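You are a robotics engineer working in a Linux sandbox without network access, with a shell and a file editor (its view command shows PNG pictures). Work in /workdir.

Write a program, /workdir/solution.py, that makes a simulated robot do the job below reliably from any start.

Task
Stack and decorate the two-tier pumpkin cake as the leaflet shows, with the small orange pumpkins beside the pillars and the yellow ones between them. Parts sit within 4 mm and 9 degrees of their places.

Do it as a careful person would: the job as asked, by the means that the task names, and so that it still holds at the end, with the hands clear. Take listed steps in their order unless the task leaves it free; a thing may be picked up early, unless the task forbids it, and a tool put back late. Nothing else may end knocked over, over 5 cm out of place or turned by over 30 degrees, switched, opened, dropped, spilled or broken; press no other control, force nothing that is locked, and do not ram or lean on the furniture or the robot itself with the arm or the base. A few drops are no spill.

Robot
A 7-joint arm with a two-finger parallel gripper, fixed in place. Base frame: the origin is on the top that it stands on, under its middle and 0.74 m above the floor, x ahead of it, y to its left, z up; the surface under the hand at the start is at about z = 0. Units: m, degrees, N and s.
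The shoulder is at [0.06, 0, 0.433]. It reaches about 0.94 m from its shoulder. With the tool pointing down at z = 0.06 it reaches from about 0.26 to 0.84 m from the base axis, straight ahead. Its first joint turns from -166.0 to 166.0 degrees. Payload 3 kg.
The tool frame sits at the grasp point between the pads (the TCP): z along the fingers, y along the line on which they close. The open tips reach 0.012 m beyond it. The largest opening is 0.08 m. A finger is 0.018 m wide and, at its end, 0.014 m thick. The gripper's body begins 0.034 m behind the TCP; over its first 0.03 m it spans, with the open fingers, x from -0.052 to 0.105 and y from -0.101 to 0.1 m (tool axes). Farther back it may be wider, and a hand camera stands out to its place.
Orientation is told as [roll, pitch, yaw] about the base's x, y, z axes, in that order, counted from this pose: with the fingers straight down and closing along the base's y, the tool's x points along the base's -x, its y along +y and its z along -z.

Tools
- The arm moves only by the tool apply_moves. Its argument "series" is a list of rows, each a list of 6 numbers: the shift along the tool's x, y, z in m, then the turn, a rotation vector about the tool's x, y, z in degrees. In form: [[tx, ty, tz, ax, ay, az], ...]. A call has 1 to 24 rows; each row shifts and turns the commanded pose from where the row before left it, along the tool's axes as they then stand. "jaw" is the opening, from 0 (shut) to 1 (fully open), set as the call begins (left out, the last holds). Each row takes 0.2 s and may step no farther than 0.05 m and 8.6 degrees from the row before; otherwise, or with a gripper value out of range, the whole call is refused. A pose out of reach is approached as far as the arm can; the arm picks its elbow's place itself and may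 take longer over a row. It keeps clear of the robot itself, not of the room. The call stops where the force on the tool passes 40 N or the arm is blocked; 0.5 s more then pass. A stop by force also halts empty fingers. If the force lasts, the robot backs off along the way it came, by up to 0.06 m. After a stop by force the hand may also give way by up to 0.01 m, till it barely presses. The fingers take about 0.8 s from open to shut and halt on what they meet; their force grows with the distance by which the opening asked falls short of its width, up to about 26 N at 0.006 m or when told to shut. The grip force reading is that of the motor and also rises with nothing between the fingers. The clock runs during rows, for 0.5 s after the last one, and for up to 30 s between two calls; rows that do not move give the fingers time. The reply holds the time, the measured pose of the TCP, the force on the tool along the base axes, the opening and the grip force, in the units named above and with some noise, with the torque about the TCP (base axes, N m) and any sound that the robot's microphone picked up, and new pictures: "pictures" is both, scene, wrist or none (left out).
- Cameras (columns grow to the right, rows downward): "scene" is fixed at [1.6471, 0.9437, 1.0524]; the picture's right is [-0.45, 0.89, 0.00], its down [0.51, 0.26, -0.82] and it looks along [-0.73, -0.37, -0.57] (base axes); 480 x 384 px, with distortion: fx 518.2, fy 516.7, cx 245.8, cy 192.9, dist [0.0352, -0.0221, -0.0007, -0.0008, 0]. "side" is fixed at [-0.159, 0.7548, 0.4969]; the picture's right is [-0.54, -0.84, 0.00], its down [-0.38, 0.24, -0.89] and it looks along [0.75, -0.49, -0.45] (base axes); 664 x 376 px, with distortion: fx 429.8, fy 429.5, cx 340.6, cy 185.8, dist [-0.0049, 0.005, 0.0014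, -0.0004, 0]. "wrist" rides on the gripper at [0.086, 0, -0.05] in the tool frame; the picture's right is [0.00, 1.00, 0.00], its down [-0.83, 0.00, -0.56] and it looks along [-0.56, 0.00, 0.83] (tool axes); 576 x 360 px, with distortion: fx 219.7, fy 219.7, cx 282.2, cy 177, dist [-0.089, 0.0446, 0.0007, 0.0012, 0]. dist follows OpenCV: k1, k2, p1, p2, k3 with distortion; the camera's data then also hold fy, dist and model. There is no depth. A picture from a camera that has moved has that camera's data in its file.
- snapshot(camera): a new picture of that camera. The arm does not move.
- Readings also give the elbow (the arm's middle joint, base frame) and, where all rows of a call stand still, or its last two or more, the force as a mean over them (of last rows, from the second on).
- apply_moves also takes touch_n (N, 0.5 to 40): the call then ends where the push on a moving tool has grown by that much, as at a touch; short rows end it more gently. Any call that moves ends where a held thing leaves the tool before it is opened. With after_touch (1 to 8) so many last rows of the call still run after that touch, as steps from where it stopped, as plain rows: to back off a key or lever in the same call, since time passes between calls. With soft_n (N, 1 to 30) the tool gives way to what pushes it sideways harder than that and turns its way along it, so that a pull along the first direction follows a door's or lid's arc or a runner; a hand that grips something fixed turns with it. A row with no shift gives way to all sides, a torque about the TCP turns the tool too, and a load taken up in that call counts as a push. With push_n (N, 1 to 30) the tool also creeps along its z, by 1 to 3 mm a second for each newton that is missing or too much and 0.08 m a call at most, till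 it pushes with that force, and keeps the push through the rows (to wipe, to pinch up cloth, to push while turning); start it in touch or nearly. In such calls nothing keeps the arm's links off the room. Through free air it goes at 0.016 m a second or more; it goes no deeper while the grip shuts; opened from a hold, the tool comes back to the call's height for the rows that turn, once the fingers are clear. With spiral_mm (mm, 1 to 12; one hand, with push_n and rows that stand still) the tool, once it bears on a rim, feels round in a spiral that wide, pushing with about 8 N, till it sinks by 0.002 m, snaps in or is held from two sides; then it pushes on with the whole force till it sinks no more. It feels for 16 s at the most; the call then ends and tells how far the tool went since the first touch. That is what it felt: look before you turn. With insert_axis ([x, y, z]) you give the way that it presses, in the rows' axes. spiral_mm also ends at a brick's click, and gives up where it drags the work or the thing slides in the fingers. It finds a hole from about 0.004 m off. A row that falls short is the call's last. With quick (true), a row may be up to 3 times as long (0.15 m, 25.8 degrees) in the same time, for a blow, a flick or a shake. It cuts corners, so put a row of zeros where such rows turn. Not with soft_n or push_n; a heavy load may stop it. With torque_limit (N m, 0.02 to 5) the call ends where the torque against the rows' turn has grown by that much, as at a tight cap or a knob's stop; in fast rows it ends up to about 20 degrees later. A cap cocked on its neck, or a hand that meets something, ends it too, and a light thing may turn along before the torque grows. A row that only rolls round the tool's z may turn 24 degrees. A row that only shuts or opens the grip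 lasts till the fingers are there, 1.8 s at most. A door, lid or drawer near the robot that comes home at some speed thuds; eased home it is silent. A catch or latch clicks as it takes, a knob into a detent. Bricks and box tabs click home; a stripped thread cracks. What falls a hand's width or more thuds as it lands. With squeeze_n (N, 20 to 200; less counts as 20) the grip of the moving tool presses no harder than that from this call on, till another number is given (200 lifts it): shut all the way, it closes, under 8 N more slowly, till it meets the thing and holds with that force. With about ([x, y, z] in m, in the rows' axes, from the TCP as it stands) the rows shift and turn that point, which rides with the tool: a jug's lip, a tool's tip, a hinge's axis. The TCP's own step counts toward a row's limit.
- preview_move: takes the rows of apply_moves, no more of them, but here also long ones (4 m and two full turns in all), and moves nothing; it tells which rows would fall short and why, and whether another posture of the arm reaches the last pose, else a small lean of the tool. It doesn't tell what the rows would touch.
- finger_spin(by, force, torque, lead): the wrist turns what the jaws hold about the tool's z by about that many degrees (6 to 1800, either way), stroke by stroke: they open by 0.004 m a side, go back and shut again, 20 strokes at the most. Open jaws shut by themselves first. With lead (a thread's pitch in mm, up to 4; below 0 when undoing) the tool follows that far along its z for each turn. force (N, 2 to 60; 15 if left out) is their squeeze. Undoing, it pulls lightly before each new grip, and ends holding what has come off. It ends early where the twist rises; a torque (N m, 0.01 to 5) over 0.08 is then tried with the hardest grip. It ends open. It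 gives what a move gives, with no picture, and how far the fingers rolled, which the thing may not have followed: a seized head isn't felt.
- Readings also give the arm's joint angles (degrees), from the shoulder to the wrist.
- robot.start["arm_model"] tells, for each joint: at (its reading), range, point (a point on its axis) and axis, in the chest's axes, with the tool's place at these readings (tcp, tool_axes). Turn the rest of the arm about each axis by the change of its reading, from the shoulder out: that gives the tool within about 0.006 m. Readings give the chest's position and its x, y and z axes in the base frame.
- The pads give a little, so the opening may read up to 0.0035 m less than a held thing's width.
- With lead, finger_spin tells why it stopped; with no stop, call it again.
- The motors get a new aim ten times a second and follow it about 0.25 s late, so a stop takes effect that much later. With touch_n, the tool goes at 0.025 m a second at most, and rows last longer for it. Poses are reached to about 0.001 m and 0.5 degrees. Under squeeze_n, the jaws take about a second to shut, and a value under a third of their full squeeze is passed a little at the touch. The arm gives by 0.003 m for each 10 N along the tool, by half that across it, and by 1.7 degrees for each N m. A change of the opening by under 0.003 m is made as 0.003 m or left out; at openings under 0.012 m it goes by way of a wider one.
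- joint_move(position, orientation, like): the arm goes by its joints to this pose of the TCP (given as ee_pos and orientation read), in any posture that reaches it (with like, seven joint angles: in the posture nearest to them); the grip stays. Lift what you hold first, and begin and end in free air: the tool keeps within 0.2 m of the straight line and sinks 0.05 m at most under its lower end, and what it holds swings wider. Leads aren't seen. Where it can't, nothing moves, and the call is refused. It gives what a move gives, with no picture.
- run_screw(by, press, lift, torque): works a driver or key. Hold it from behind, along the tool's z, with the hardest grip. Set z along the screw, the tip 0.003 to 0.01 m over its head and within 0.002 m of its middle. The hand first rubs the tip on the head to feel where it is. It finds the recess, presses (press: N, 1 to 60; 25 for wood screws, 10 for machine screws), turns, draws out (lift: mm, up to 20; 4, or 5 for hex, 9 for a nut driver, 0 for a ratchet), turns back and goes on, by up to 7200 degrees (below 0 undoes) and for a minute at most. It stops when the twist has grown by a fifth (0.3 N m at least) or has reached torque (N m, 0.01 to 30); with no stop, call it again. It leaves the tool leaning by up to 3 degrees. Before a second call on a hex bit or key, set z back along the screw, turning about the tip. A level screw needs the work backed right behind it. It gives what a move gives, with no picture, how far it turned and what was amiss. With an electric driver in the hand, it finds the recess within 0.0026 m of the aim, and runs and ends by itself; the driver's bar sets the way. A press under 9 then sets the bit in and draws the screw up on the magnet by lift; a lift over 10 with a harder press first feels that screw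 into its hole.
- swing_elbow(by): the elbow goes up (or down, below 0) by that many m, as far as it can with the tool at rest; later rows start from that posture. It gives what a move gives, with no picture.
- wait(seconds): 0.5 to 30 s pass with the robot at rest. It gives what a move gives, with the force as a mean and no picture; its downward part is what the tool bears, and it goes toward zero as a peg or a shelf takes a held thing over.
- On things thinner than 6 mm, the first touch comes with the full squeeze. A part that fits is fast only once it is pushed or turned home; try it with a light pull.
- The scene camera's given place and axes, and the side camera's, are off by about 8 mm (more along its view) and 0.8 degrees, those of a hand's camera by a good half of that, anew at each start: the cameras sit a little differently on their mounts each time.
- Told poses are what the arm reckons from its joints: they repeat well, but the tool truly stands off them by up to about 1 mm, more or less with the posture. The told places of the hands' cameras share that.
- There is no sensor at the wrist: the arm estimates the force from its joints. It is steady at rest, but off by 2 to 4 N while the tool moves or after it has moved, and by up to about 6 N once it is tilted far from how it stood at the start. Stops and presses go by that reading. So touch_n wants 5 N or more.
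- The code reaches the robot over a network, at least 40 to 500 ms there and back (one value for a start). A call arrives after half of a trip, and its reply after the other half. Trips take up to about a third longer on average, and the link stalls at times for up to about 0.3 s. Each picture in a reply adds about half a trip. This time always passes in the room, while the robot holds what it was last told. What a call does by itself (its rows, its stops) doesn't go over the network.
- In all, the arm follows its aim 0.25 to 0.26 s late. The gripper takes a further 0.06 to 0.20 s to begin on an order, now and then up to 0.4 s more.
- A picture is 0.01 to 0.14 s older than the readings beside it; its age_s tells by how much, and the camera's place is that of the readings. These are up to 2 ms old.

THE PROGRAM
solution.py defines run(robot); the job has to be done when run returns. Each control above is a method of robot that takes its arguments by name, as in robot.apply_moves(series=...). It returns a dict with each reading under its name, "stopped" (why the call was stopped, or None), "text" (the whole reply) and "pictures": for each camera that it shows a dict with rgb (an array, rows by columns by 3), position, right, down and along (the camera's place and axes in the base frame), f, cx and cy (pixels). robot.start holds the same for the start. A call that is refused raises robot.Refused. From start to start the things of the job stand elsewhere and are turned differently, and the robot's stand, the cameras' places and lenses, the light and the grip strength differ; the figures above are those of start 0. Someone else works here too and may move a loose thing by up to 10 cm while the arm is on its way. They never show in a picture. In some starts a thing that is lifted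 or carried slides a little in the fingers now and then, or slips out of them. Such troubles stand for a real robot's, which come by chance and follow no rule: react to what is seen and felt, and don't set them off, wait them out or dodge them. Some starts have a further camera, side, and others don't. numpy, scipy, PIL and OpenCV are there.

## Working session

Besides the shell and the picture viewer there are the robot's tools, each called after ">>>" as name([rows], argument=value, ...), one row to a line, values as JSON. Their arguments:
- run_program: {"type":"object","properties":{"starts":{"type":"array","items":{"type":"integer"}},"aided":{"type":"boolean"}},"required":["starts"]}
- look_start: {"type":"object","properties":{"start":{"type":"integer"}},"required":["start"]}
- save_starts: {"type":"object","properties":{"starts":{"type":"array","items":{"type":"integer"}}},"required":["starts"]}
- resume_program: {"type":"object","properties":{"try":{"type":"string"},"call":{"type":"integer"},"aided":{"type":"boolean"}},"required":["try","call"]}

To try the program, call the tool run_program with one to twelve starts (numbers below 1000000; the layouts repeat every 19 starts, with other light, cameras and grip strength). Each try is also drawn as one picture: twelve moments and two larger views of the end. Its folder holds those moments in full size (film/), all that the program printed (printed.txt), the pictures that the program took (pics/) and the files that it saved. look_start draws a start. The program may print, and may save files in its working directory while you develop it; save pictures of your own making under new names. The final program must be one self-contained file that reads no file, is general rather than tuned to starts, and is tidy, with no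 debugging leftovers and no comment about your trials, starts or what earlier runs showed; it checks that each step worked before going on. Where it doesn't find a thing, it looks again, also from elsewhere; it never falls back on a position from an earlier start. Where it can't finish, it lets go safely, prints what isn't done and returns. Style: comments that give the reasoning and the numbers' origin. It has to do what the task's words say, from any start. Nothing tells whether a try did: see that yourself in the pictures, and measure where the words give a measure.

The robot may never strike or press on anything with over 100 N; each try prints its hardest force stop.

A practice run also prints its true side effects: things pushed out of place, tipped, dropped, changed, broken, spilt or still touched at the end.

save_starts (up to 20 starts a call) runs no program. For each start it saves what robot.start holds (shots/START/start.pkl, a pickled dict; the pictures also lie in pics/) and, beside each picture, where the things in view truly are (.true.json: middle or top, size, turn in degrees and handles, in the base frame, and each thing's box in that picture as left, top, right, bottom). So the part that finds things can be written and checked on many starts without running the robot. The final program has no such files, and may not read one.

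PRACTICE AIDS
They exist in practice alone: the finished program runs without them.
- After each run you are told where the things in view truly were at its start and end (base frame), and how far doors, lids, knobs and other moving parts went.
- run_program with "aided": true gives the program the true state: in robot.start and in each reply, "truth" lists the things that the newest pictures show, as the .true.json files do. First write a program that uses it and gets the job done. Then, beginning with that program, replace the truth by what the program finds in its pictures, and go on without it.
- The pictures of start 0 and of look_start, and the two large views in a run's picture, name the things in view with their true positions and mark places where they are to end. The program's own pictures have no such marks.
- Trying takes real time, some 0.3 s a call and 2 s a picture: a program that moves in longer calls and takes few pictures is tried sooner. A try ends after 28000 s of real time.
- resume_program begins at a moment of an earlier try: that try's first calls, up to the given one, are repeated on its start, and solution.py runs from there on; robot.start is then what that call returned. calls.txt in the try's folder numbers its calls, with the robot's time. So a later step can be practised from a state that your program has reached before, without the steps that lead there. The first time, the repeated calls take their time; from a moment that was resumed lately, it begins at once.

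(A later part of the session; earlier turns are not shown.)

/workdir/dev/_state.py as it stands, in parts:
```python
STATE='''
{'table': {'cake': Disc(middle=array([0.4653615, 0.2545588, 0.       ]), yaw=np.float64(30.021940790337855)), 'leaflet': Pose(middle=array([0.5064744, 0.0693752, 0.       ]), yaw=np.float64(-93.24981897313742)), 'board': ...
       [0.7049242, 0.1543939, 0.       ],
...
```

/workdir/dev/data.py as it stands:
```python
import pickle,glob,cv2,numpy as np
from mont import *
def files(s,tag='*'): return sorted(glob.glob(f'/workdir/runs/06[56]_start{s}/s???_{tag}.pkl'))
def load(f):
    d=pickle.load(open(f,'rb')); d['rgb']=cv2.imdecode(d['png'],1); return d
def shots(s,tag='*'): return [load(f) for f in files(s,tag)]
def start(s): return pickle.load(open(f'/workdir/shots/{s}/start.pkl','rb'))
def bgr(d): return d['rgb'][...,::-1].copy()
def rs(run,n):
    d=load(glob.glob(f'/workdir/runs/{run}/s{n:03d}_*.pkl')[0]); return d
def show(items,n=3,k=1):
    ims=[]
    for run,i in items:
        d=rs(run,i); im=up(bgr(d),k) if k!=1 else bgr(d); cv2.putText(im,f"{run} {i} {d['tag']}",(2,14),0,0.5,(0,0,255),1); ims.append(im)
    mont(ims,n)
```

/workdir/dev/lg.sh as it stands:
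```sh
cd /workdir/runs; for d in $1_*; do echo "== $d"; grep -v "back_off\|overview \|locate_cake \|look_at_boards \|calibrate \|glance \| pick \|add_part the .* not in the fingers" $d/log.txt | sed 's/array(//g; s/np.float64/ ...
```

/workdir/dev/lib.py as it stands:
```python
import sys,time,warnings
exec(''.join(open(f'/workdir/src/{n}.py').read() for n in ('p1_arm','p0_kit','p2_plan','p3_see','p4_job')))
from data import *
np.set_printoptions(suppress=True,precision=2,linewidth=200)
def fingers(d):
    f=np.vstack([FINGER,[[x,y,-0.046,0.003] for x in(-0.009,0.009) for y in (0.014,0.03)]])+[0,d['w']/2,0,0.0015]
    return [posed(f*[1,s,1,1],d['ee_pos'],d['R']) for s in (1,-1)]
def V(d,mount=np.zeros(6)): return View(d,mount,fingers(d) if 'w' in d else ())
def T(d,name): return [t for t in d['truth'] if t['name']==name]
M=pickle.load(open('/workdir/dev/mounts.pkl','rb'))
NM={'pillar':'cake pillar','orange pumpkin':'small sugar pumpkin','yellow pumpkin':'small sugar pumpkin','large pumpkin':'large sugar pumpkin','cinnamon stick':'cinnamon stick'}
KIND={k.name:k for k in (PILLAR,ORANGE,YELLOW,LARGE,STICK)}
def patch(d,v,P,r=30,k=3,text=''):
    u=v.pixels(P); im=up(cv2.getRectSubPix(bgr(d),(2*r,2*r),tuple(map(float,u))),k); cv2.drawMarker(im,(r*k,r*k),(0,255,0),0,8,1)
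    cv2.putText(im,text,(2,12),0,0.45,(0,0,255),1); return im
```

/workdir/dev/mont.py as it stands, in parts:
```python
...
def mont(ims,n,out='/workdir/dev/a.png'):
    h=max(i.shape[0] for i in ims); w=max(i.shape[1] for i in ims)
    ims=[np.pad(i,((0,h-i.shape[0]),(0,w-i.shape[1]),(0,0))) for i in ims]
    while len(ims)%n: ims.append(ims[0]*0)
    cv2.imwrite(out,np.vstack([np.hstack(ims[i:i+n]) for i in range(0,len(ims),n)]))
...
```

>>> run_program(starts=[219,220,221,222,223,225,232,236], aided=true)

```text
start 219: the program ran to its end; ended at 688 s after 468 calls; force stops 0; side effects: none; picture: runs/198_start219/film.png
truly, at the start (base frame, m): cake pillar middle [0.707, 0.389, 0.07], turned 168.0 degrees; cake pillar middle [0.77, 0.376, 0.07], turned 168.0 degrees; cake pillar middle [0.834, 0.363, 0.07], turned 168.0 degrees; small sugar pumpkin middle [0.231, 0.419, 0.036], turned -170.0 degrees; small sugar pumpkin middle [0.167, 0.407, 0.036], turned -170.0 degrees; small sugar pumpkin middle [0.178, 0.343, 0.036], turned -170.0 degrees; small sugar pumpkin middle [0.242, 0.355, 0.036], turned -170.0 degrees; small sugar pumpkin middle [0.103, 0.396, 0.036], turned -170.0 degrees; small sugar pumpkin middle [0.114, 0.332, 0.036], turned -170.0 degrees; small cake tier middle [0.74, 0.229, 0.073], turned 168.0 degrees; large sugar pumpkin middle [0.234, 0.257, 0.041], turned -170.0 degrees; cinnamon stick middle [0.15, 0.242, 0.032], turned -170.0 degrees; decoration board middle [0.186, 0.299, 0.017], turned -170.0 degrees; large cake tier middle [0.465, 0.255, 0.039], turned 180.0 degrees
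truly, at the end (base frame, m): cake pillar middle [0.504, 0.278, 0.07], turned -111.0 degrees; cake pillar middle [0.427, 0.278, 0.07], turned -118.0 degrees; cake pillar middle [0.466, 0.21, 0.07], turned -128.0 degrees; small sugar pumpkin middle [0.535, 0.295, 0.08], turned 105.0 degrees; small sugar pumpkin middle [0.395, 0.215, 0.08], turned 159.0 degrees; small sugar pumpkin middle [0.465, 0.174, 0.08], turned -5.0 degrees; small sugar pumpkin middle [0.465, 0.337, 0.08], turned -155.0 degrees; small sugar pumpkin middle [0.395, 0.295, 0.08], turned -110.0 degrees; small sugar pumpkin middle [0.536, 0.214, 0.08], turned 174.0 degrees; small cake tier middle [0.465, 0.255, 0.148], turned -60.0 degrees; large sugar pumpkin middle [0.465, 0.254, 0.188], turned -150.0 degrees; cinnamon stick middle [0.466, 0.254, 0.221], turned -147.0 degrees; large cake tier middle [0.465, 0.255, 0.039], turned 180.0 degrees; cake leaflet middle [0.445, -0.028, 0.133], turned -178.0 degrees; tier board middle [0.747, 0.263, 0.026], turned 168.0 degrees; decoration board middle [0.186, 0.299, 0.017], turned -170.0 degrees

start 220: the program ran to its end; ended at 695 s after 464 calls; force stops 0; side effects: none; picture: runs/198_start220/film.png
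truly, at the start (base frame, m): cake pillar middle [0.687, 0.38, 0.07], turned -169.0 degrees; cake pillar middle [0.751, 0.393, 0.07], turned -169.0 degrees; cake pillar middle [0.814, 0.406, 0.07], turned -169.0 degrees; small sugar pumpkin middle [0.223, 0.401, 0.036], turned -174.0 degrees; small sugar pumpkin middle [0.158, 0.394, 0.036], turned -174.0 degrees; small sugar pumpkin middle [0.165, 0.329, 0.036], turned -174.0 degrees; small sugar pumpkin middle [0.23, 0.336, 0.036], turned -174.0 degrees; small sugar pumpkin middle [0.093, 0.387, 0.036], turned -174.0 degrees; small sugar pumpkin middle [0.1, 0.322, 0.036], turned -174.0 degrees; small cake tier middle [0.781, 0.246, 0.073], turned -169.0 degrees; large sugar pumpkin middle [0.215, 0.239, 0.041], turned -174.0 degrees; cinnamon stick middle [0.13, 0.23, 0.032], turned -174.0 degrees; decoration board middle [0.17, 0.285, 0.017], turned -174.0 degrees
truly, at the end (base frame, m): cake pillar middle [0.465, 0.209, 0.07], turned -81.0 degrees; cake pillar middle [0.504, 0.277, 0.07], turned -114.0 degrees; cake pillar middle [0.426, 0.277, 0.07], turned -122.0 degrees; small sugar pumpkin middle [0.465, 0.174, 0.08], turned 38.0 degrees; small sugar pumpkin middle [0.535, 0.215, 0.08], turned 79.0 degrees; small sugar pumpkin middle [0.395, 0.296, 0.08], turned 171.0 degrees; small sugar pumpkin middle [0.465, 0.336, 0.08], turned -158.0 degrees; small sugar pumpkin middle [0.535, 0.296, 0.08], turned 146.0 degrees; small sugar pumpkin middle [0.394, 0.214, 0.08], turned 64.0 degrees; small cake tier middle [0.464, 0.255, 0.148], turned -60.0 degrees; large sugar pumpkin middle [0.464, 0.255, 0.188], turned 106.0 degrees; cinnamon stick middle [0.464, 0.254, 0.221], turned -174.0 degrees; large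 cake tier middle [0.465, 0.255, 0.039], turned 180.0 degrees; cake leaflet middle [0.449, -0.026, 0.133], turned 178.0 degrees; decoration board middle [0.17, 0.285, 0.017], turned -174.0 degrees; tier board middle [0.774, 0.281, 0.026], turned -169.0 degrees
TROUBLE pick the yellow pumpkin is not in the fingers

start 221: the program ran to its end; ended at 825 s after 461 calls; force stops 0; side effects: none; picture: runs/198_start221/film.png
truly, at the start (base frame, m): cake pillar middle [0.702, 0.316, 0.07], turned 179.0 degrees; cake pillar middle [0.767, 0.315, 0.07], turned 179.0 degrees; cake pillar middle [0.832, 0.315, 0.07], turned 179.0 degrees; small sugar pumpkin middle [0.264, 0.366, 0.036], turned -178.0 degrees; small sugar pumpkin middle [0.199, 0.364, 0.036], turned -178.0 degrees; small sugar pumpkin middle [0.202, 0.299, 0.036], turned -178.0 degrees; small sugar pumpkin middle [0.267, 0.302, 0.036], turned -178.0 degrees; small sugar pumpkin middle [0.134, 0.362, 0.036], turned -178.0 degrees; small sugar pumpkin middle [0.137, 0.297, 0.036], turned -178.0 degrees; small cake tier middle [0.766, 0.165, 0.073], turned 179.0 degrees; large sugar pumpkin middle [0.245, 0.206, 0.041], turned -178.0 degrees; cinnamon stick middle [0.16, 0.203, 0.032], turned -178.0 degrees; decoration board middle [0.203, 0.254, 0.017], turned -178.0 degrees; large cake tier middle [0.465, 0.205, 0.039], turned 180.0 degrees
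truly, at the end (base frame, m): cake pillar middle [0.426, 0.228, 0.07], turned -114.0 degrees; cake pillar middle [0.465, 0.16, 0.07], turned -107.0 degrees; cake pillar middle [0.504, 0.228, 0.07], turned -114.0 degrees; small sugar pumpkin middle [0.395, 0.246, 0.08], turned -147.0 degrees; small sugar pumpkin middle [0.395, 0.164, 0.08], turned 152.0 degrees; small sugar pumpkin middle [0.535, 0.245, 0.08], turned -174.0 degrees; small sugar pumpkin middle [0.535, 0.165, 0.08], turned 122.0 degrees; small sugar pumpkin middle [0.465, 0.124, 0.08], turned 33.0 degrees; small sugar pumpkin middle [0.465, 0.286, 0.08], turned -153.0 degrees; small cake tier middle [0.464, 0.206, 0.148], turned -60.0 degrees; large sugar pumpkin middle [0.464, 0.205, 0.188], turned 117.0 degrees; cinnamon stick middle [0.464, 0.205, 0.221], turned 143.0 degrees; large cake tier middle [0.465, 0.205, 0.039], turned -180.0 degrees; cake leaflet middle [0.483, -0.079, 0.133], turned 178.0 degrees; decoration board middle [0.203, 0.254, 0.017], turned -178.0 degrees; tier board middle [0.766, 0.2, 0.026], turned 179.0 degrees
TROUBLE pick the cinnamon stick is not where it was

start 222: the program ran to its end; ended at 599 s after 458 calls; force stops 0; side effects: none; picture: runs/198_start222/film.png
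truly, at the start (base frame, m): cake pillar middle [0.664, 0.392, 0.07], turned 176.0 degrees; cake pillar middle [0.728, 0.387, 0.07], turned 176.0 degrees; cake pillar middle [0.793, 0.382, 0.07], turned 176.0 degrees; small sugar pumpkin middle [0.259, 0.391, 0.036], turned 175.0 degrees; small sugar pumpkin middle [0.194, 0.396, 0.036], turned 175.0 degrees; small sugar pumpkin middle [0.189, 0.331, 0.036], turned 175.0 degrees; small sugar pumpkin middle [0.253, 0.326, 0.036], turned 175.0 degrees; small sugar pumpkin middle [0.129, 0.402, 0.036], turned 175.0 degrees; small sugar pumpkin middle [0.124, 0.337, 0.036], turned 175.0 degrees; small cake tier middle [0.717, 0.237, 0.073], turned 176.0 degrees; large sugar pumpkin middle [0.221, 0.233, 0.041], turned 175.0 degrees; cinnamon stick middle [0.136, 0.24, 0.032], turned 175.0 degrees; decoration board middle [0.185, 0.287, 0.017], turned 175.0 degrees; large cake tier middle [0.465, 0.255, 0.039], turned -180.0 degrees; cake leaflet middle [0.473, -0.028, 0.133], turned 180.0 degrees
truly, at the end (base frame, m): cake pillar middle [0.427, 0.278, 0.07], turned -71.0 degrees; cake pillar middle [0.466, 0.21, 0.07], turned -139.0 degrees; cake pillar middle [0.504, 0.278, 0.07], turned -125.0 degrees; small sugar pumpkin middle [0.395, 0.295, 0.08], turned 176.0 degrees; small sugar pumpkin middle [0.395, 0.215, 0.08], turned 145.0 degrees; small sugar pumpkin middle [0.535, 0.295, 0.08], turned 154.0 degrees; small sugar pumpkin middle [0.535, 0.215, 0.08], turned 116.0 degrees; small sugar pumpkin middle [0.465, 0.174, 0.08], turned 10.0 degrees; small sugar pumpkin middle [0.465, 0.336, 0.08], turned -140.0 degrees; small cake tier middle [0.465, 0.255, 0.148], turned -60.0 degrees; large sugar pumpkin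 middle [0.465, 0.254, 0.188], turned 96.0 degrees; cinnamon stick middle [0.465, 0.254, 0.221], turned -156.0 degrees; large cake tier middle [0.465, 0.255, 0.039], turned -180.0 degrees; cake leaflet middle [0.473, -0.028, 0.133], turned 180.0 degrees; tier board middle [0.719, 0.272, 0.026], turned 176.0 degrees; decoration board middle [0.185, 0.287, 0.017], turned 175.0 degrees

start 223: the program ran to its end; ended at 785 s after 564 calls; force stops 0; side effects: cake bottom broken; picture: runs/198_start223/film.png
truly, at the start (base frame, m): cake pillar middle [0.699, 0.346, 0.07], turned -156.0 degrees; cake pillar middle [0.758, 0.373, 0.07], turned -156.0 degrees; cake pillar middle [0.817, 0.4, 0.07], turned -156.0 degrees; small sugar pumpkin middle [0.231, 0.382, 0.036], turned -179.0 degrees; small sugar pumpkin middle [0.166, 0.38, 0.036], turned -179.0 degrees; small sugar pumpkin middle [0.167, 0.315, 0.036], turned -179.0 degrees; small sugar pumpkin middle [0.232, 0.317, 0.036], turned -179.0 degrees; small sugar pumpkin middle [0.101, 0.379, 0.036], turned -179.0 degrees; small sugar pumpkin middle [0.102, 0.314, 0.036], turned -179.0 degrees; small cake tier middle [0.82, 0.237, 0.073], turned -156.0 degrees; large sugar pumpkin middle [0.208, 0.221, 0.041], turned -179.0 degrees; cinnamon stick middle [0.123, 0.22, 0.032], turned -179.0 degrees; decoration board middle [0.168, 0.27, 0.017], turned -179.0 degrees
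truly, at the end (base frame, m): cake pillar middle [0.465, 0.21, 0.069], turned -67.0 degrees; cake pillar middle [0.504, 0.277, 0.069], turned -102.0 degrees; cake pillar middle [0.426, 0.278, 0.069], turned 92.0 degrees; small sugar pumpkin middle [0.465, 0.174, 0.075], turned 48.0 degrees; small sugar pumpkin middle [0.534, 0.214, 0.075], turned 98.0 degrees; small sugar pumpkin middle [0.395, 0.295, 0.075], turned 166.0 degrees; small sugar pumpkin middle [0.464, 0.337, 0.075], turned -159.0 degrees; small sugar pumpkin middle [0.535, 0.295, 0.075], turned 141.0 degrees; small sugar pumpkin middle [0.394, 0.214, 0.075], turned 84.0 degrees; small cake tier middle [0.464, 0.256, 0.147], turned -60.0 degrees; large sugar pumpkin middle [0.464, 0.256, 0.187], turned 106.0 degrees; cinnamon stick middle [0.465, 0.256, 0.22], turned -169.0 degrees; large cake tier middle [0.465, 0.255, 0.037], turned -180.0 degrees; cake leaflet middle [0.456, -0.033, 0.133], turned 177.0 degrees; decoration board middle [0.168, 0.27, 0.017], turned -179.0 degrees; tier board middle [0.806, 0.269, 0.026], turned -155.0 degrees
TROUBLE set_in the pillar stuck in its hole
TROUBLE set_in the pillar is not in the fingers

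start 225: the program ran to its end; ended at 596 s after 448 calls; force stops 0; side effects: none; picture: runs/198_start225/film.png
truly, at the start (base frame, m): cake pillar middle [0.676, 0.384, 0.07], turned -175.0 degrees; cake pillar middle [0.741, 0.389, 0.07], turned -175.0 degrees; cake pillar middle [0.806, 0.394, 0.07], turned -175.0 degrees; small sugar pumpkin middle [0.264, 0.368, 0.036], turned -177.0 degrees; small sugar pumpkin middle [0.199, 0.364, 0.036], turned -177.0 degrees; small sugar pumpkin middle [0.203, 0.299, 0.036], turned -177.0 degrees; small sugar pumpkin middle [0.268, 0.303, 0.036], turned -177.0 degrees; small sugar pumpkin middle [0.135, 0.361, 0.036], turned -177.0 degrees; small sugar pumpkin middle [0.138, 0.296, 0.036], turned -177.0 degrees; small cake tier middle [0.753, 0.24, 0.073], turned -175.0 degrees; large sugar pumpkin middle [0.247, 0.207, 0.041], turned -177.0 degrees; cinnamon stick middle [0.162, 0.202, 0.032], turned -177.0 degrees; large cake tier middle [0.465, 0.255, 0.039], turned 180.0 degrees; cake leaflet middle [0.437, -0.025, 0.133], turned 178.0 degrees; tier board middle [0.75, 0.274, 0.026], turned -175.0 degrees
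truly, at the end (base frame, m): cake pillar middle [0.427, 0.278, 0.07], turned -73.0 degrees; cake pillar middle [0.465, 0.21, 0.07], turned -119.0 degrees; cake pillar middle [0.504, 0.277, 0.07], turned -130.0 degrees; small sugar pumpkin middle [0.395, 0.296, 0.08], turned -148.0 degrees; small sugar pumpkin middle [0.395, 0.215, 0.08], turned 153.0 degrees; small sugar pumpkin middle [0.535, 0.296, 0.08], turned 148.0 degrees; small sugar pumpkin middle [0.535, 0.214, 0.08], turned 143.0 degrees; small sugar pumpkin middle [0.465, 0.173, 0.08], turned 18.0 degrees; small sugar pumpkin middle [0.465, 0.336, 0.08], turned -147.0 degrees; small cake tier middle [0.465, 0.256, 0.148], turned -60.0 degrees; large sugar pumpkin middle [0.465, 0.255, 0.188], turned 118.0 degrees; cinnamon stick middle [0.465, 0.256, 0.221], turned 134.0 degrees; large cake tier middle [0.465, 0.255, 0.039], turned 180.0 degrees; cake leaflet middle [0.437, -0.025, 0.133], turned 178.0 degrees; tier board middle [0.751, 0.275, 0.026], turned -175.0 degrees; decoration board middle [0.205, 0.255, 0.017], turned -177.0 degrees

start 232: the program ran to its end; ended at 1339 s after 734 calls; force stops 0; side effects: cake pumpkin on the floor; picture: runs/198_start232/film.png
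truly, at the start (base frame, m): cake pillar middle [0.699, 0.398, 0.07], turned 180.0 degrees; cake pillar middle [0.764, 0.398, 0.07], turned 180.0 degrees; cake pillar middle [0.829, 0.397, 0.07], turned 180.0 degrees; small sugar pumpkin middle [0.262, 0.381, 0.036], turned 177.0 degrees; small sugar pumpkin middle [0.197, 0.384, 0.036], turned 177.0 degrees; small sugar pumpkin middle [0.194, 0.319, 0.036], turned 177.0 degrees; small sugar pumpkin middle [0.259, 0.316, 0.036], turned 177.0 degrees; small sugar pumpkin middle [0.132, 0.387, 0.036], turned 177.0 degrees; small sugar pumpkin middle [0.129, 0.322, 0.036], turned 177.0 degrees; small cake tier middle [0.763, 0.248, 0.073], turned 180.0 degrees; large sugar pumpkin middle [0.23, 0.223, 0.041], turned 177.0 degrees; cinnamon stick middle [0.145, 0.227, 0.032], turned 177.0 degrees; decoration board middle [0.192, 0.274, 0.017], turned 177.0 degrees; large cake tier middle [0.465, 0.255, 0.039], turned -180.0 degrees
truly, at the end (base frame, m): cake pillar middle [0.465, 0.21, 0.068], turned -151.0 degrees; cake pillar middle [0.504, 0.278, 0.068], turned -113.0 degrees; cake pillar middle [0.426, 0.278, 0.068], turned -113.0 degrees; small sugar pumpkin middle [0.465, 0.175, 0.072], turned 60.0 degrees; small sugar pumpkin middle [0.197, 0.384, 0.036], turned 177.0 degrees; small sugar pumpkin middle [0.354, 0.684, -0.723], turned 147.0 degrees; small sugar pumpkin middle [0.259, 0.316, 0.036], turned 177.0 degrees; small sugar pumpkin middle [0.535, 0.296, 0.072], turned 126.0 degrees; small sugar pumpkin middle [0.129, 0.322, 0.036], turned 177.0 degrees; small cake tier middle [0.763, 0.248, 0.073], turned 180.0 degrees; large sugar pumpkin middle [0.23, 0.223, 0.041], turned 177.0 degrees;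 cinnamon stick middle [0.145, 0.227, 0.032], turned 177.0 degrees; decoration board middle [0.192, 0.274, 0.017], turned 177.0 degrees; large cake tier middle [0.465, 0.255, 0.036], turned 180.0 degrees
TROUBLE set_in the pillar did not go into its hole
TROUBLE set_in the pillar did not go into its hole
TROUBLE confirm the orange pumpkin does not stand in its hole
TROUBLE find_fallen no orange pumpkin was found
TROUBLE find_fallen no orange pumpkin was found
TROUBLE find_fallen no orange pumpkin was found
TROUBLE find_fallen no orange pumpkin was found
TROUBLE find_fallen no orange pumpkin was found
TROUBLE find_fallen no orange pumpkin was found
Stopped: no orange pumpkin was found. Not done: orange pumpkin, yellow pumpkin, yellow pumpkin, yellow pumpkin, large pumpkin, cinnamon stick, small tier

start 236: the program ran to its end; ended at 787 s after 459 calls; force stops 0; side effects: none; picture: runs/198_start236/film.png
truly, at the start (base frame, m): cake pillar middle [0.686, 0.39, 0.07], turned 174.0 degrees; cake pillar middle [0.75, 0.383, 0.07], turned 174.0 degrees; cake pillar middle [0.815, 0.376, 0.07], turned 174.0 degrees; small sugar pumpkin middle [0.258, 0.399, 0.036], turned 172.0 degrees; small sugar pumpkin middle [0.194, 0.408, 0.036], turned 172.0 degrees; small sugar pumpkin middle [0.185, 0.343, 0.036], turned 172.0 degrees; small sugar pumpkin middle [0.249, 0.334, 0.036], turned 172.0 degrees; small sugar pumpkin middle [0.13, 0.416, 0.036], turned 172.0 degrees; small sugar pumpkin middle [0.121, 0.352, 0.036], turned 172.0 degrees; small cake tier middle [0.734, 0.234, 0.073], turned 174.0 degrees; large sugar pumpkin middle [0.212, 0.244, 0.041], turned 172.0 degrees; cinnamon stick middle [0.128, 0.255, 0.032], turned 172.0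 degrees; decoration board middle [0.179, 0.299, 0.017], turned 172.0 degrees
truly, at the end (base frame, m): cake pillar middle [0.466, 0.21, 0.07], turned -100.0 degrees; cake pillar middle [0.504, 0.278, 0.07], turned -142.0 degrees; cake pillar middle [0.426, 0.277, 0.07], turned -66.0 degrees; small sugar pumpkin middle [0.465, 0.175, 0.08], turned -8.0 degrees; small sugar pumpkin middle [0.536, 0.215, 0.08], turned 67.0 degrees; small sugar pumpkin middle [0.395, 0.296, 0.08], turned -113.0 degrees; small sugar pumpkin middle [0.465, 0.336, 0.08], turned -168.0 degrees; small sugar pumpkin middle [0.535, 0.295, 0.08], turned 176.0 degrees; small sugar pumpkin middle [0.395, 0.214, 0.08], turned 127.0 degrees; small cake tier middle [0.465, 0.255, 0.148], turned -60.0 degrees; large sugar pumpkin middle [0.465, 0.255, 0.188], turned 92.0 degrees; cinnamon stick middle [0.464, 0.255, 0.221], turned 128.0 degrees; large cake tier middle [0.465, 0.255, 0.039], turned 180.0 degrees; cake leaflet middle [0.448, -0.025, 0.133], turned 177.0 degrees; tier board middle [0.738, 0.268, 0.026], turned 174.0 degrees; decoration board middle [0.179, 0.299, 0.017], turned 172.0 degrees
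```

```bash
cd /workdir/runs; for d in 198_*; do echo "== $d $(grep -c TIGHT $d/log.txt)"; grep TIGHT $d/log.txt | sed 's/  */ /g' | sort -t'[' -k2.5 | awk 'NR<=3' | cut -c1-120; grep "STOP" $d/log.txt | grep -v "as much as was" | cut -c1-150; done
```

```text
== 198_start219 0
== 198_start220 0
  378 c257    STOP apply_moves stopped in row 3: the held thing left the tool; the commanded pose is  [0.3, 0.3, -2.2]
== 198_start221 0
== 198_start222 0
== 198_start223 0
  230 c168    STOP apply_moves stopped in row 2: the held thing left the tool; the commanded pose is  [2.4, 1.7, 6.6]
== 198_start225 0
== 198_start232 0
== 198_start236 0
```

```bash
cd /workdir/runs; f() { grep -v "back_off\|overview \|look_at_boards \|calibrate \|glance " $1/log.txt | sed 's/array(//g; s/np.float64//g; s/  */ /g; s/stopped in //; s/the force on the tool changed by as much as was aske/TOUCH/' | cut -c1-130; }; f 198_start223 | sed -n '1,24p'; echo; f 198_start232 | sed -n '1,30p'
```

```text
 47 c22 pick pillar 0.0156 [29. 44. -0. 96. 2. 25. -3.]
 56 c29 come_over ([-0.8, 0.5, 0.4]), 0) slid [ 1.9 -0.4 -0.2] [0. 0. 0.]
 76 c45 set_in [-1. 1.4] [0.012, 0.127] 0
 90 c53 pick pillar 0.0156 [ 27. 58. -1. 68. 17. 45. -60.]
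 98 c60 come_over ([-1.1, 0. , 0.2]), 0) slid [ 1. -0.3 0.6] [0. 0. 0.]
 117 c74 set_in [-1.9 0.9] [0.012, 0.127] 0
 130 c82 pick pillar 0.0139 [ 27. 69. -0. 53. 13. 35. -27.]
 141 c92 come_over ([ 6.4, 1.2, 23.6]), 3) slid [ 5. -1. -1.8] [0. 0. 0.]
 153 c102 STOP apply_moves row 4: TOUCH [-0.4, -0.4, 2.1]
 156 c103 TROUBLE in set_in the pillar stuck in its hole pic 14
 169 c114 locate_cake [466. 254.9 0. ] 270.1
 229 c166 come_over ([ 4. , 1. , 24.9]), 3) slid [ 2.1 -1. 0.3] [0. 0. 0.]
 230 c168 STOP apply_moves row 2: the held thing left the tool; the commanded pose is [2.4, 1.7, 6.6]
 232 c168 TROUBLE in set_in the pillar is not in the fingers pic 21
 232 c168 check_holder False
 236 c170 CHANGE large cake tier [0.465, 0.255, 0.039] 180.0 -> [0.465, 0.255, 0.037] -180.0
 248 c176 find_fallen pillar ([342.9, 406.1, 7.6]), 'err', [-0.9, -0.1, -0.6]), 'tilt', 91, 90, 'share', (0.85))
 270 c185 pick_up 0.0139 -85 [-100.8 0.3 15.4]
 287 c194 come_over ([ 0.6, -0.8, -0.6]), 180) slid [0. 0. 0.] [0. 0. 0.]
 306 c210 set_in [-1. 0.7] [0.011, 0.126] 180
 319 c219 pick orange pumpkin 0.0241 [ 65. 24. 1. 141. -13. 30. -12.]
 330 c230 come_over ([ 0.2, -1.2, 1.1]), 2) slid [-0.1 1.2 -0.9] [0. 0. 0.]
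 349 c246 set_in [-1.2 0.1] [0.053, 0.097] 0
 363 c256 pick orange pumpkin 0.0248 [ 82. 21. 2. 147. -6. 27. -1.]

 50 c24 pick pillar 0.0151 [ 27. 62. 2. 58. 11. 68. -126.]
 59 c32 come_over ([ 0.2, -0.2, -0.1]), 0) slid [-0.9 0.2 -0.6] [0. 0. 0.]
 79 c48 set_in [-0.7 0. ] [0.012, 0.127] 0
 92 c56 pick pillar 0.0158 [ 27. 65. 1. 54. 16. 55. -71.]
 100 c63 come_over ([-1.1, -0.7, 1.3]), 0) slid [ 0.9 1. -1.3] [0. 0. 0.]
 118 c77 set_in [-0.7 0.6] [0.012, 0.127] 0
 132 c85 pick pillar 0.0145 [27. 72. 0. 49. 2. 35. -4.]
 147 c97 come_over ([ 0.9, 0.3, 13.1]), 6) slid [11.3 -1.1 0.2] [-4.9 1. 2.6]
 160 c109 enters MISS
 169 c117 enters MISS
 178 c125 enters MISS
 186 c132 enters MISS
 194 c139 enters MISS
 198 c142 enters MISS
 204 c148 enters MISS
 204 c148 TROUBLE in set_in the pillar did not go into its hole pic 16
 212 c154 CHANGE large cake tier [0.465, 0.255, 0.039] 180.0 -> [0.465, 0.255, 0.036] 180.0
 217 c159 locate_cake [465.6 254.3 0. ] 269.9
 272 c208 come_over ([-1.7, 0.6, 12.9]), 8) slid [11.3 -1.1 0.2] [-4.9 1. 2.6]
 280 c216 enters MISS
 288 c223 enters MISS
 292 c227 enters MISS
 300 c234 enters MISS
 309 c242 enters MISS
 317 c249 enters MISS
 327 c257 enters MISS
 327 c257 TROUBLE in set_in the pillar did not go into its hole pic 23
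 341 c269 STOP apply_moves row 6: TOUCH [0.3, -0.8, 0.8]
 344 c271 STOP apply_moves row 6: TOUCH [0.4, -0.2, 1.1]
 366 c284 put_back 
```

```bash
cd /workdir/runs; sed -n '79,102p' 198_start223/all.txt | awk '{gsub(/[\[\],]/,""); o=($4=="jaw")?2:0; printf "%s:%s z%.1f f%s w%.1f/%s | ", $1,substr($2,1,1),$(7+o)*1000,$(13+o),$(14+o)*1000,$(15+o)}'; echo; echo; sed -n '82,109p' 198_start232/all.txt | awk '{gsub(/[\[\],]/,""); o=($4=="jaw")?2:0; printf "%s:%s z%.1f f%s w%.1f/%s | ", $1,substr($2,1,1),$(7+o)*1000,$(13+o),$(14+o)*1000,$(15+o)}'; cd ../dev; cat > t36.py <<'E'
from lib import *
ims=[]
for run,i in (('198_start223',11),('198_start223',14),('198_start232',16)):
    d=rs(run,i); print(d['tag'],d['held']); ims.append(up(bgr(d)[40:330,190:380],2))
mont(ims,3)
E
python t36.py
```

```text
79:a z113.0 f0.6 w36.4/0.1 | 80:a z113.1 f0.7 w14.6/32.8 | 81:a z130.3 f1.2 w14.6/33.3 | 82:a z179.5 f0.0 w13.9/32.9 | 83:j z188.9 f2.8 w13.9/32.8 | 84:j z198.4 f2.7 w13.9/32.9 | 85:j z207.0 f2.4 w13.9/33.2 | 86:j z213.5 f1.6 w13.9/33.0 | 87:j z219.1 f2.6 w13.9/33.0 | 88:j z222.2 f1.3 w13.9/32.9 | 89:j z222.5 f0.9 w13.9/33.0 | 90:j z220.9 f1.6 w13.9/33.0 | 91:j z217.1 f2.2 w13.9/33.1 | 92:a z217.0 f2.3 w13.9/33.2 | 93:a z199.7 f3.2 w13.9/32.7 | 94:a z187.6 f2.6 w13.9/32.8 | 95:a z181.6 f-0.2 w13.9/32.6 | 96:a z179.8 f1.7 w13.9/32.9 | 97:a z178.7 f2.9 w13.9/32.9 | 98:a z177.7 f2.2 w13.9/33.0 | 99:a z175.9 f1.7 w13.9/33.1 | 100:a z174.0 f1.6 w13.9/33.2 | 101:a z171.8 f2.1 w13.9/32.7 | 102:a z162.7 f2.1 w13.9/32.7 | 

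82:a z113.3 f0.4 w35.7/0.1 | 83:a z113.0 f0.7 w15.1/21.4 | 84:a z130.4 f-0.3 w15.4/0.1 | 85:a z179.0 f1.0 w14.5/21.2 | 86:j z188.2 f0.3 w14.5/21.1 | 87:j z197.4 f1.0 w14.5/20.6 | 88:j z205.6 f0.3 w14.5/21.4 | 89:j z213.0 f0.5 w14.5/20.8 | 90:j z219.3 f1.2 w14.5/21.2 | 91:j z222.4 f-0.1 w14.5/21.1 | 92:j z223.3 f0.4 w14.5/21.0 | 93:j z221.9 f-0.7 w14.5/20.9 | 94:j z216.5 f0.7 w14.5/20.6 | 95:a z216.6 f0.6 w14.5/20.8 | 96:j z222.7 f0.7 w14.5/20.7 | 97:a z222.7 f0.8 w14.5/20.9 | 98:a z203.8 f1.1 w14.5/21.4 | 99:a z193.6 f4.2 w14.5/21.0 | 100:a z192.2 f2.0 w14.5/21.3 | 101:a z192.2 f1.5 w14.5/21.1 | 102:a z187.4 f5.2 w14.5/21.1 | 103:a z186.2 f6.2 w14.5/21.0 | 104:a z184.5 f7.0 w14.5/21.2 | 105:a z183.7 f7.3 w14.5/21.2 | 106:a z182.1 f7.8 w14.5/20.9 | 107:a z180.9 f8.2 w14.5/20.7 | 108:a z178.7 f9.3 w14.5/21.0 | 109:a z188.4 f-1.6 w14.5/21.1 | sightheldpart ('pillar', array([0.03, 0.  , 0.1 ]), array([-0.26,  0.  , -0.97]))
sightheldpart ('pillar', array([0.04, 0.  , 0.09]), array([-0.42,  0.  , -0.91]))
sightheldpart ('pillar', array([ 0.05, -0.  ,  0.09]), array([-0.51,  0.02, -0.86]))
```

View /workdir/dev/a.png

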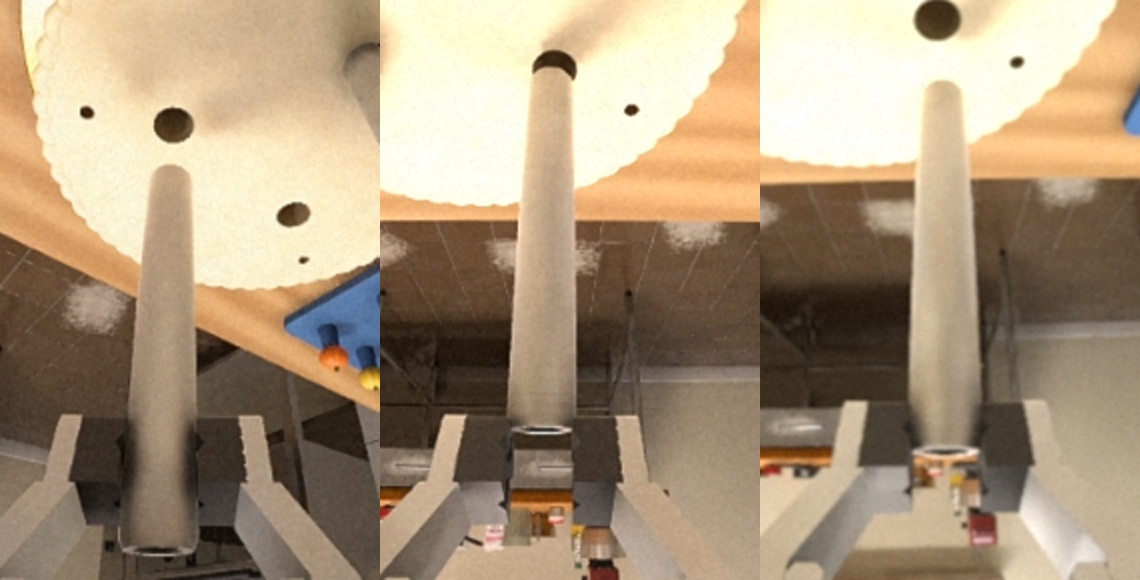

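```bash
cd /workdir; wc -l src/*.py; grep -n "^def \|^class \|    def " src/p3_see.py src/p5_run.py
```

```text
    57 src/p0_kit.py
   214 src/p1_arm.py
   228 src/p2_plan.py
   605 src/p3_see.py
   356 src/p4_job.py
   661 src/p5_run.py
  2121 total
src/p3_see.py:5:def ramp(x, low, high):
src/p3_see.py:9:def circle(radius, z, count=12):
src/p3_see.py:14:class View:
src/p3_see.py:21:    def __init__(self, picture, mount=np.zeros(6), hidden=()):
src/p3_see.py:46:    def remount(self, mount):
src/p3_see.py:51:    def pixels(self, points):
src/p3_see.py:62:    def read(self, name, pixels):
src/p3_see.py:67:class SideBySide(View):
src/p3_see.py:70:    def __init__(self, views):
src/p3_see.py:74:    def pixels(self, groups):
src/p3_see.py:86:def across(z, radius, count=10):
src/p3_see.py:91:def along(heights, offsets=(0.0,)):
src/p3_see.py:96:def match(view, pattern, poses):
src/p3_see.py:100:    def mean(name, points, poses):
src/p3_see.py:120:def grid(middle, reach, step, yaws=(0.0,)):
src/p3_see.py:125:def search(view, pattern, poses, step, turn=0.0, least=0.25, spacing=0.03, count=1):
src/p3_see.py:140:def steepness(view, name, pixels, normals, span):
src/p3_see.py:151:def fit_edges(view, name, outline, spreads, span):
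src/p3_see.py:182:def edge_normals(pixels, beside, beyond):
src/p3_see.py:191:def fit_body(view, name, cloud, moves, spread):
src/p3_see.py:210:def fit_hole(view, middle, radius, spread=0.002):
src/p3_see.py:216:def find_hole(view, middle, radius, reach):
src/p3_see.py:225:def belly(kind):
src/p3_see.py:231:def part_cloud(kind):
src/p3_see.py:242:def part_pattern(kind):
src/p3_see.py:255:def pumpkin_pattern(kind, z, quarters=1):
src/p3_see.py:261:def pumpkin_kind(view, shape, middle):
src/p3_see.py:268:def find_parts(view, kind, poses, count):
src/p3_see.py:279:def part_pieces(kind):
src/p3_see.py:296:def part_edges(view, kind, tip, frame):
src/p3_see.py:319:def part_frame(axis, side):
src/p3_see.py:324:def clearest(views, kind, guesses, count):
src/p3_see.py:326:    def clarity(view, tip, axis):
src/p3_see.py:338:def fit_part(views, kind, guess, side, pivot, spreads):
src/p3_see.py:350:    def moved(points, x):
src/p3_see.py:359:def fit_held(view, kind, p, R, tip, axis):
src/p3_see.py:375:def rod_pattern(kind, z):
src/p3_see.py:386:def find_lying(view, kind, near, reach, ground):
src/p3_see.py:398:def fit_lying(kind, views, middles, yaws):
src/p3_see.py:416:def on_blue(view, poses):
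src/p3_see.py:430:def cake_marks(filled):
src/p3_see.py:436:def sight_marks(view, cake, filled, reach=0.004):
src/p3_see.py:442:def find_cake(view, near, reach, filled):
src/p3_see.py:461:def find_tier(view, near, reach):
src/p3_see.py:469:def calibrate(views, cakes, filled):
src/p3_see.py:480:    def errors(x):
src/p3_see.py:493:def fit_tier(view, middle, axis, squashed=0.0):
src/p3_see.py:510:    def axes(x):
src/p3_see.py:513:    def outline(x):
src/p3_see.py:526:def sits_on_pillars(view, cake):
src/p3_see.py:533:def board_edges(margin, count):
src/p3_see.py:542:def find_board(view, near):
src/p3_see.py:550:        def outline(x):
src/p3_see.py:561:def on_leaflet(across, up):
src/p3_see.py:567:def find_leaflet(view, middle, near=None, least=0.8):
src/p3_see.py:584:def blue_patches(view, middle):
src/p3_see.py:595:def stands_in(view, kind, hole):
src/p5_run.py:5:class Job:
src/p5_run.py:8:    def __init__(self, robot):
src/p5_run.py:20:    def load(self):
src/p5_run.py:25:    def check_hold(self):
src/p5_run.py:37:    def follow(self, motion):
src/p5_run.py:51:    def go(self, p, R, **options):
src/p5_run.py:54:    def plan(self, ways, obstacles, what, least=0.001):
src/p5_run.py:60:    def travel(self, way):
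src/p5_run.py:64:    def back_off(self):
src/p5_run.py:72:    def past_the_hand(self, picture, hidden=()):
src/p5_run.py:76:    def view(self, hidden=()):
src/p5_run.py:81:    def look_at(self, points, distance, slants, earlier=None, toward=None, hidden=()):
src/p5_run.py:91:    def glance(self):
src/p5_run.py:97:    def overview(self):
src/p5_run.py:120:    def calibrate(self):
src/p5_run.py:137:    def locate_cake(self):
src/p5_run.py:153:    def missing(self):
src/p5_run.py:159:    def look_at_boards(self):
src/p5_run.py:181:    def survey(self):
src/p5_run.py:193:    def pick(self, kind):
src/p5_run.py:211:    def doubt(self, spot, why):
src/p5_run.py:219:    def take(self, way, fallen=False):
src/p5_run.py:239:    def fallen_candidates(self, kind, spots):
src/p5_run.py:258:    def inspect(self, kind, middle, yaw, ground):
src/p5_run.py:265:    def find_fallen(self, kind):
src/p5_run.py:278:    def pick_up(self, place):
src/p5_run.py:299:    def laying_way(self):
src/p5_run.py:309:    def check_holder(self):
src/p5_run.py:320:    def sight_held_part(self):
src/p5_run.py:335:    def sight_hole(self, view, place):
src/p5_run.py:349:    def setting_way(self, place):
src/p5_run.py:353:    def come_over(self, place):
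src/p5_run.py:373:    def enters(self, over, R):
src/p5_run.py:388:    def set_in(self, place):
src/p5_run.py:415:    def confirm(self, place):
src/p5_run.py:430:    def add_part(self, place):
src/p5_run.py:444:    def measure_tier(self):
src/p5_run.py:456:    def overhang_tier(self, azimuth):
src/p5_run.py:476:    def sight_held_tier(self):
src/p5_run.py:489:    def scoop_tier(self):
src/p5_run.py:515:    def sandwich_force(self):
src/p5_run.py:524:    def take_tier(self):
src/p5_run.py:543:    def return_tier(self):
src/p5_run.py:558:    def carry_tier(self, pose, height):
src/p5_run.py:565:    def seat_tier(self, journey):
src/p5_run.py:589:    def stack_tier(self):
src/p5_run.py:601:    def put_back(self):
src/p5_run.py:618:    def get_clear(self, empty_handed):
src/p5_run.py:627:    def attempt(self, step, *arguments):
src/p5_run.py:640:    def give_up(self, trouble):
src/p5_run.py:648:    def run(self):
src/p5_run.py:660:def run(robot):
```

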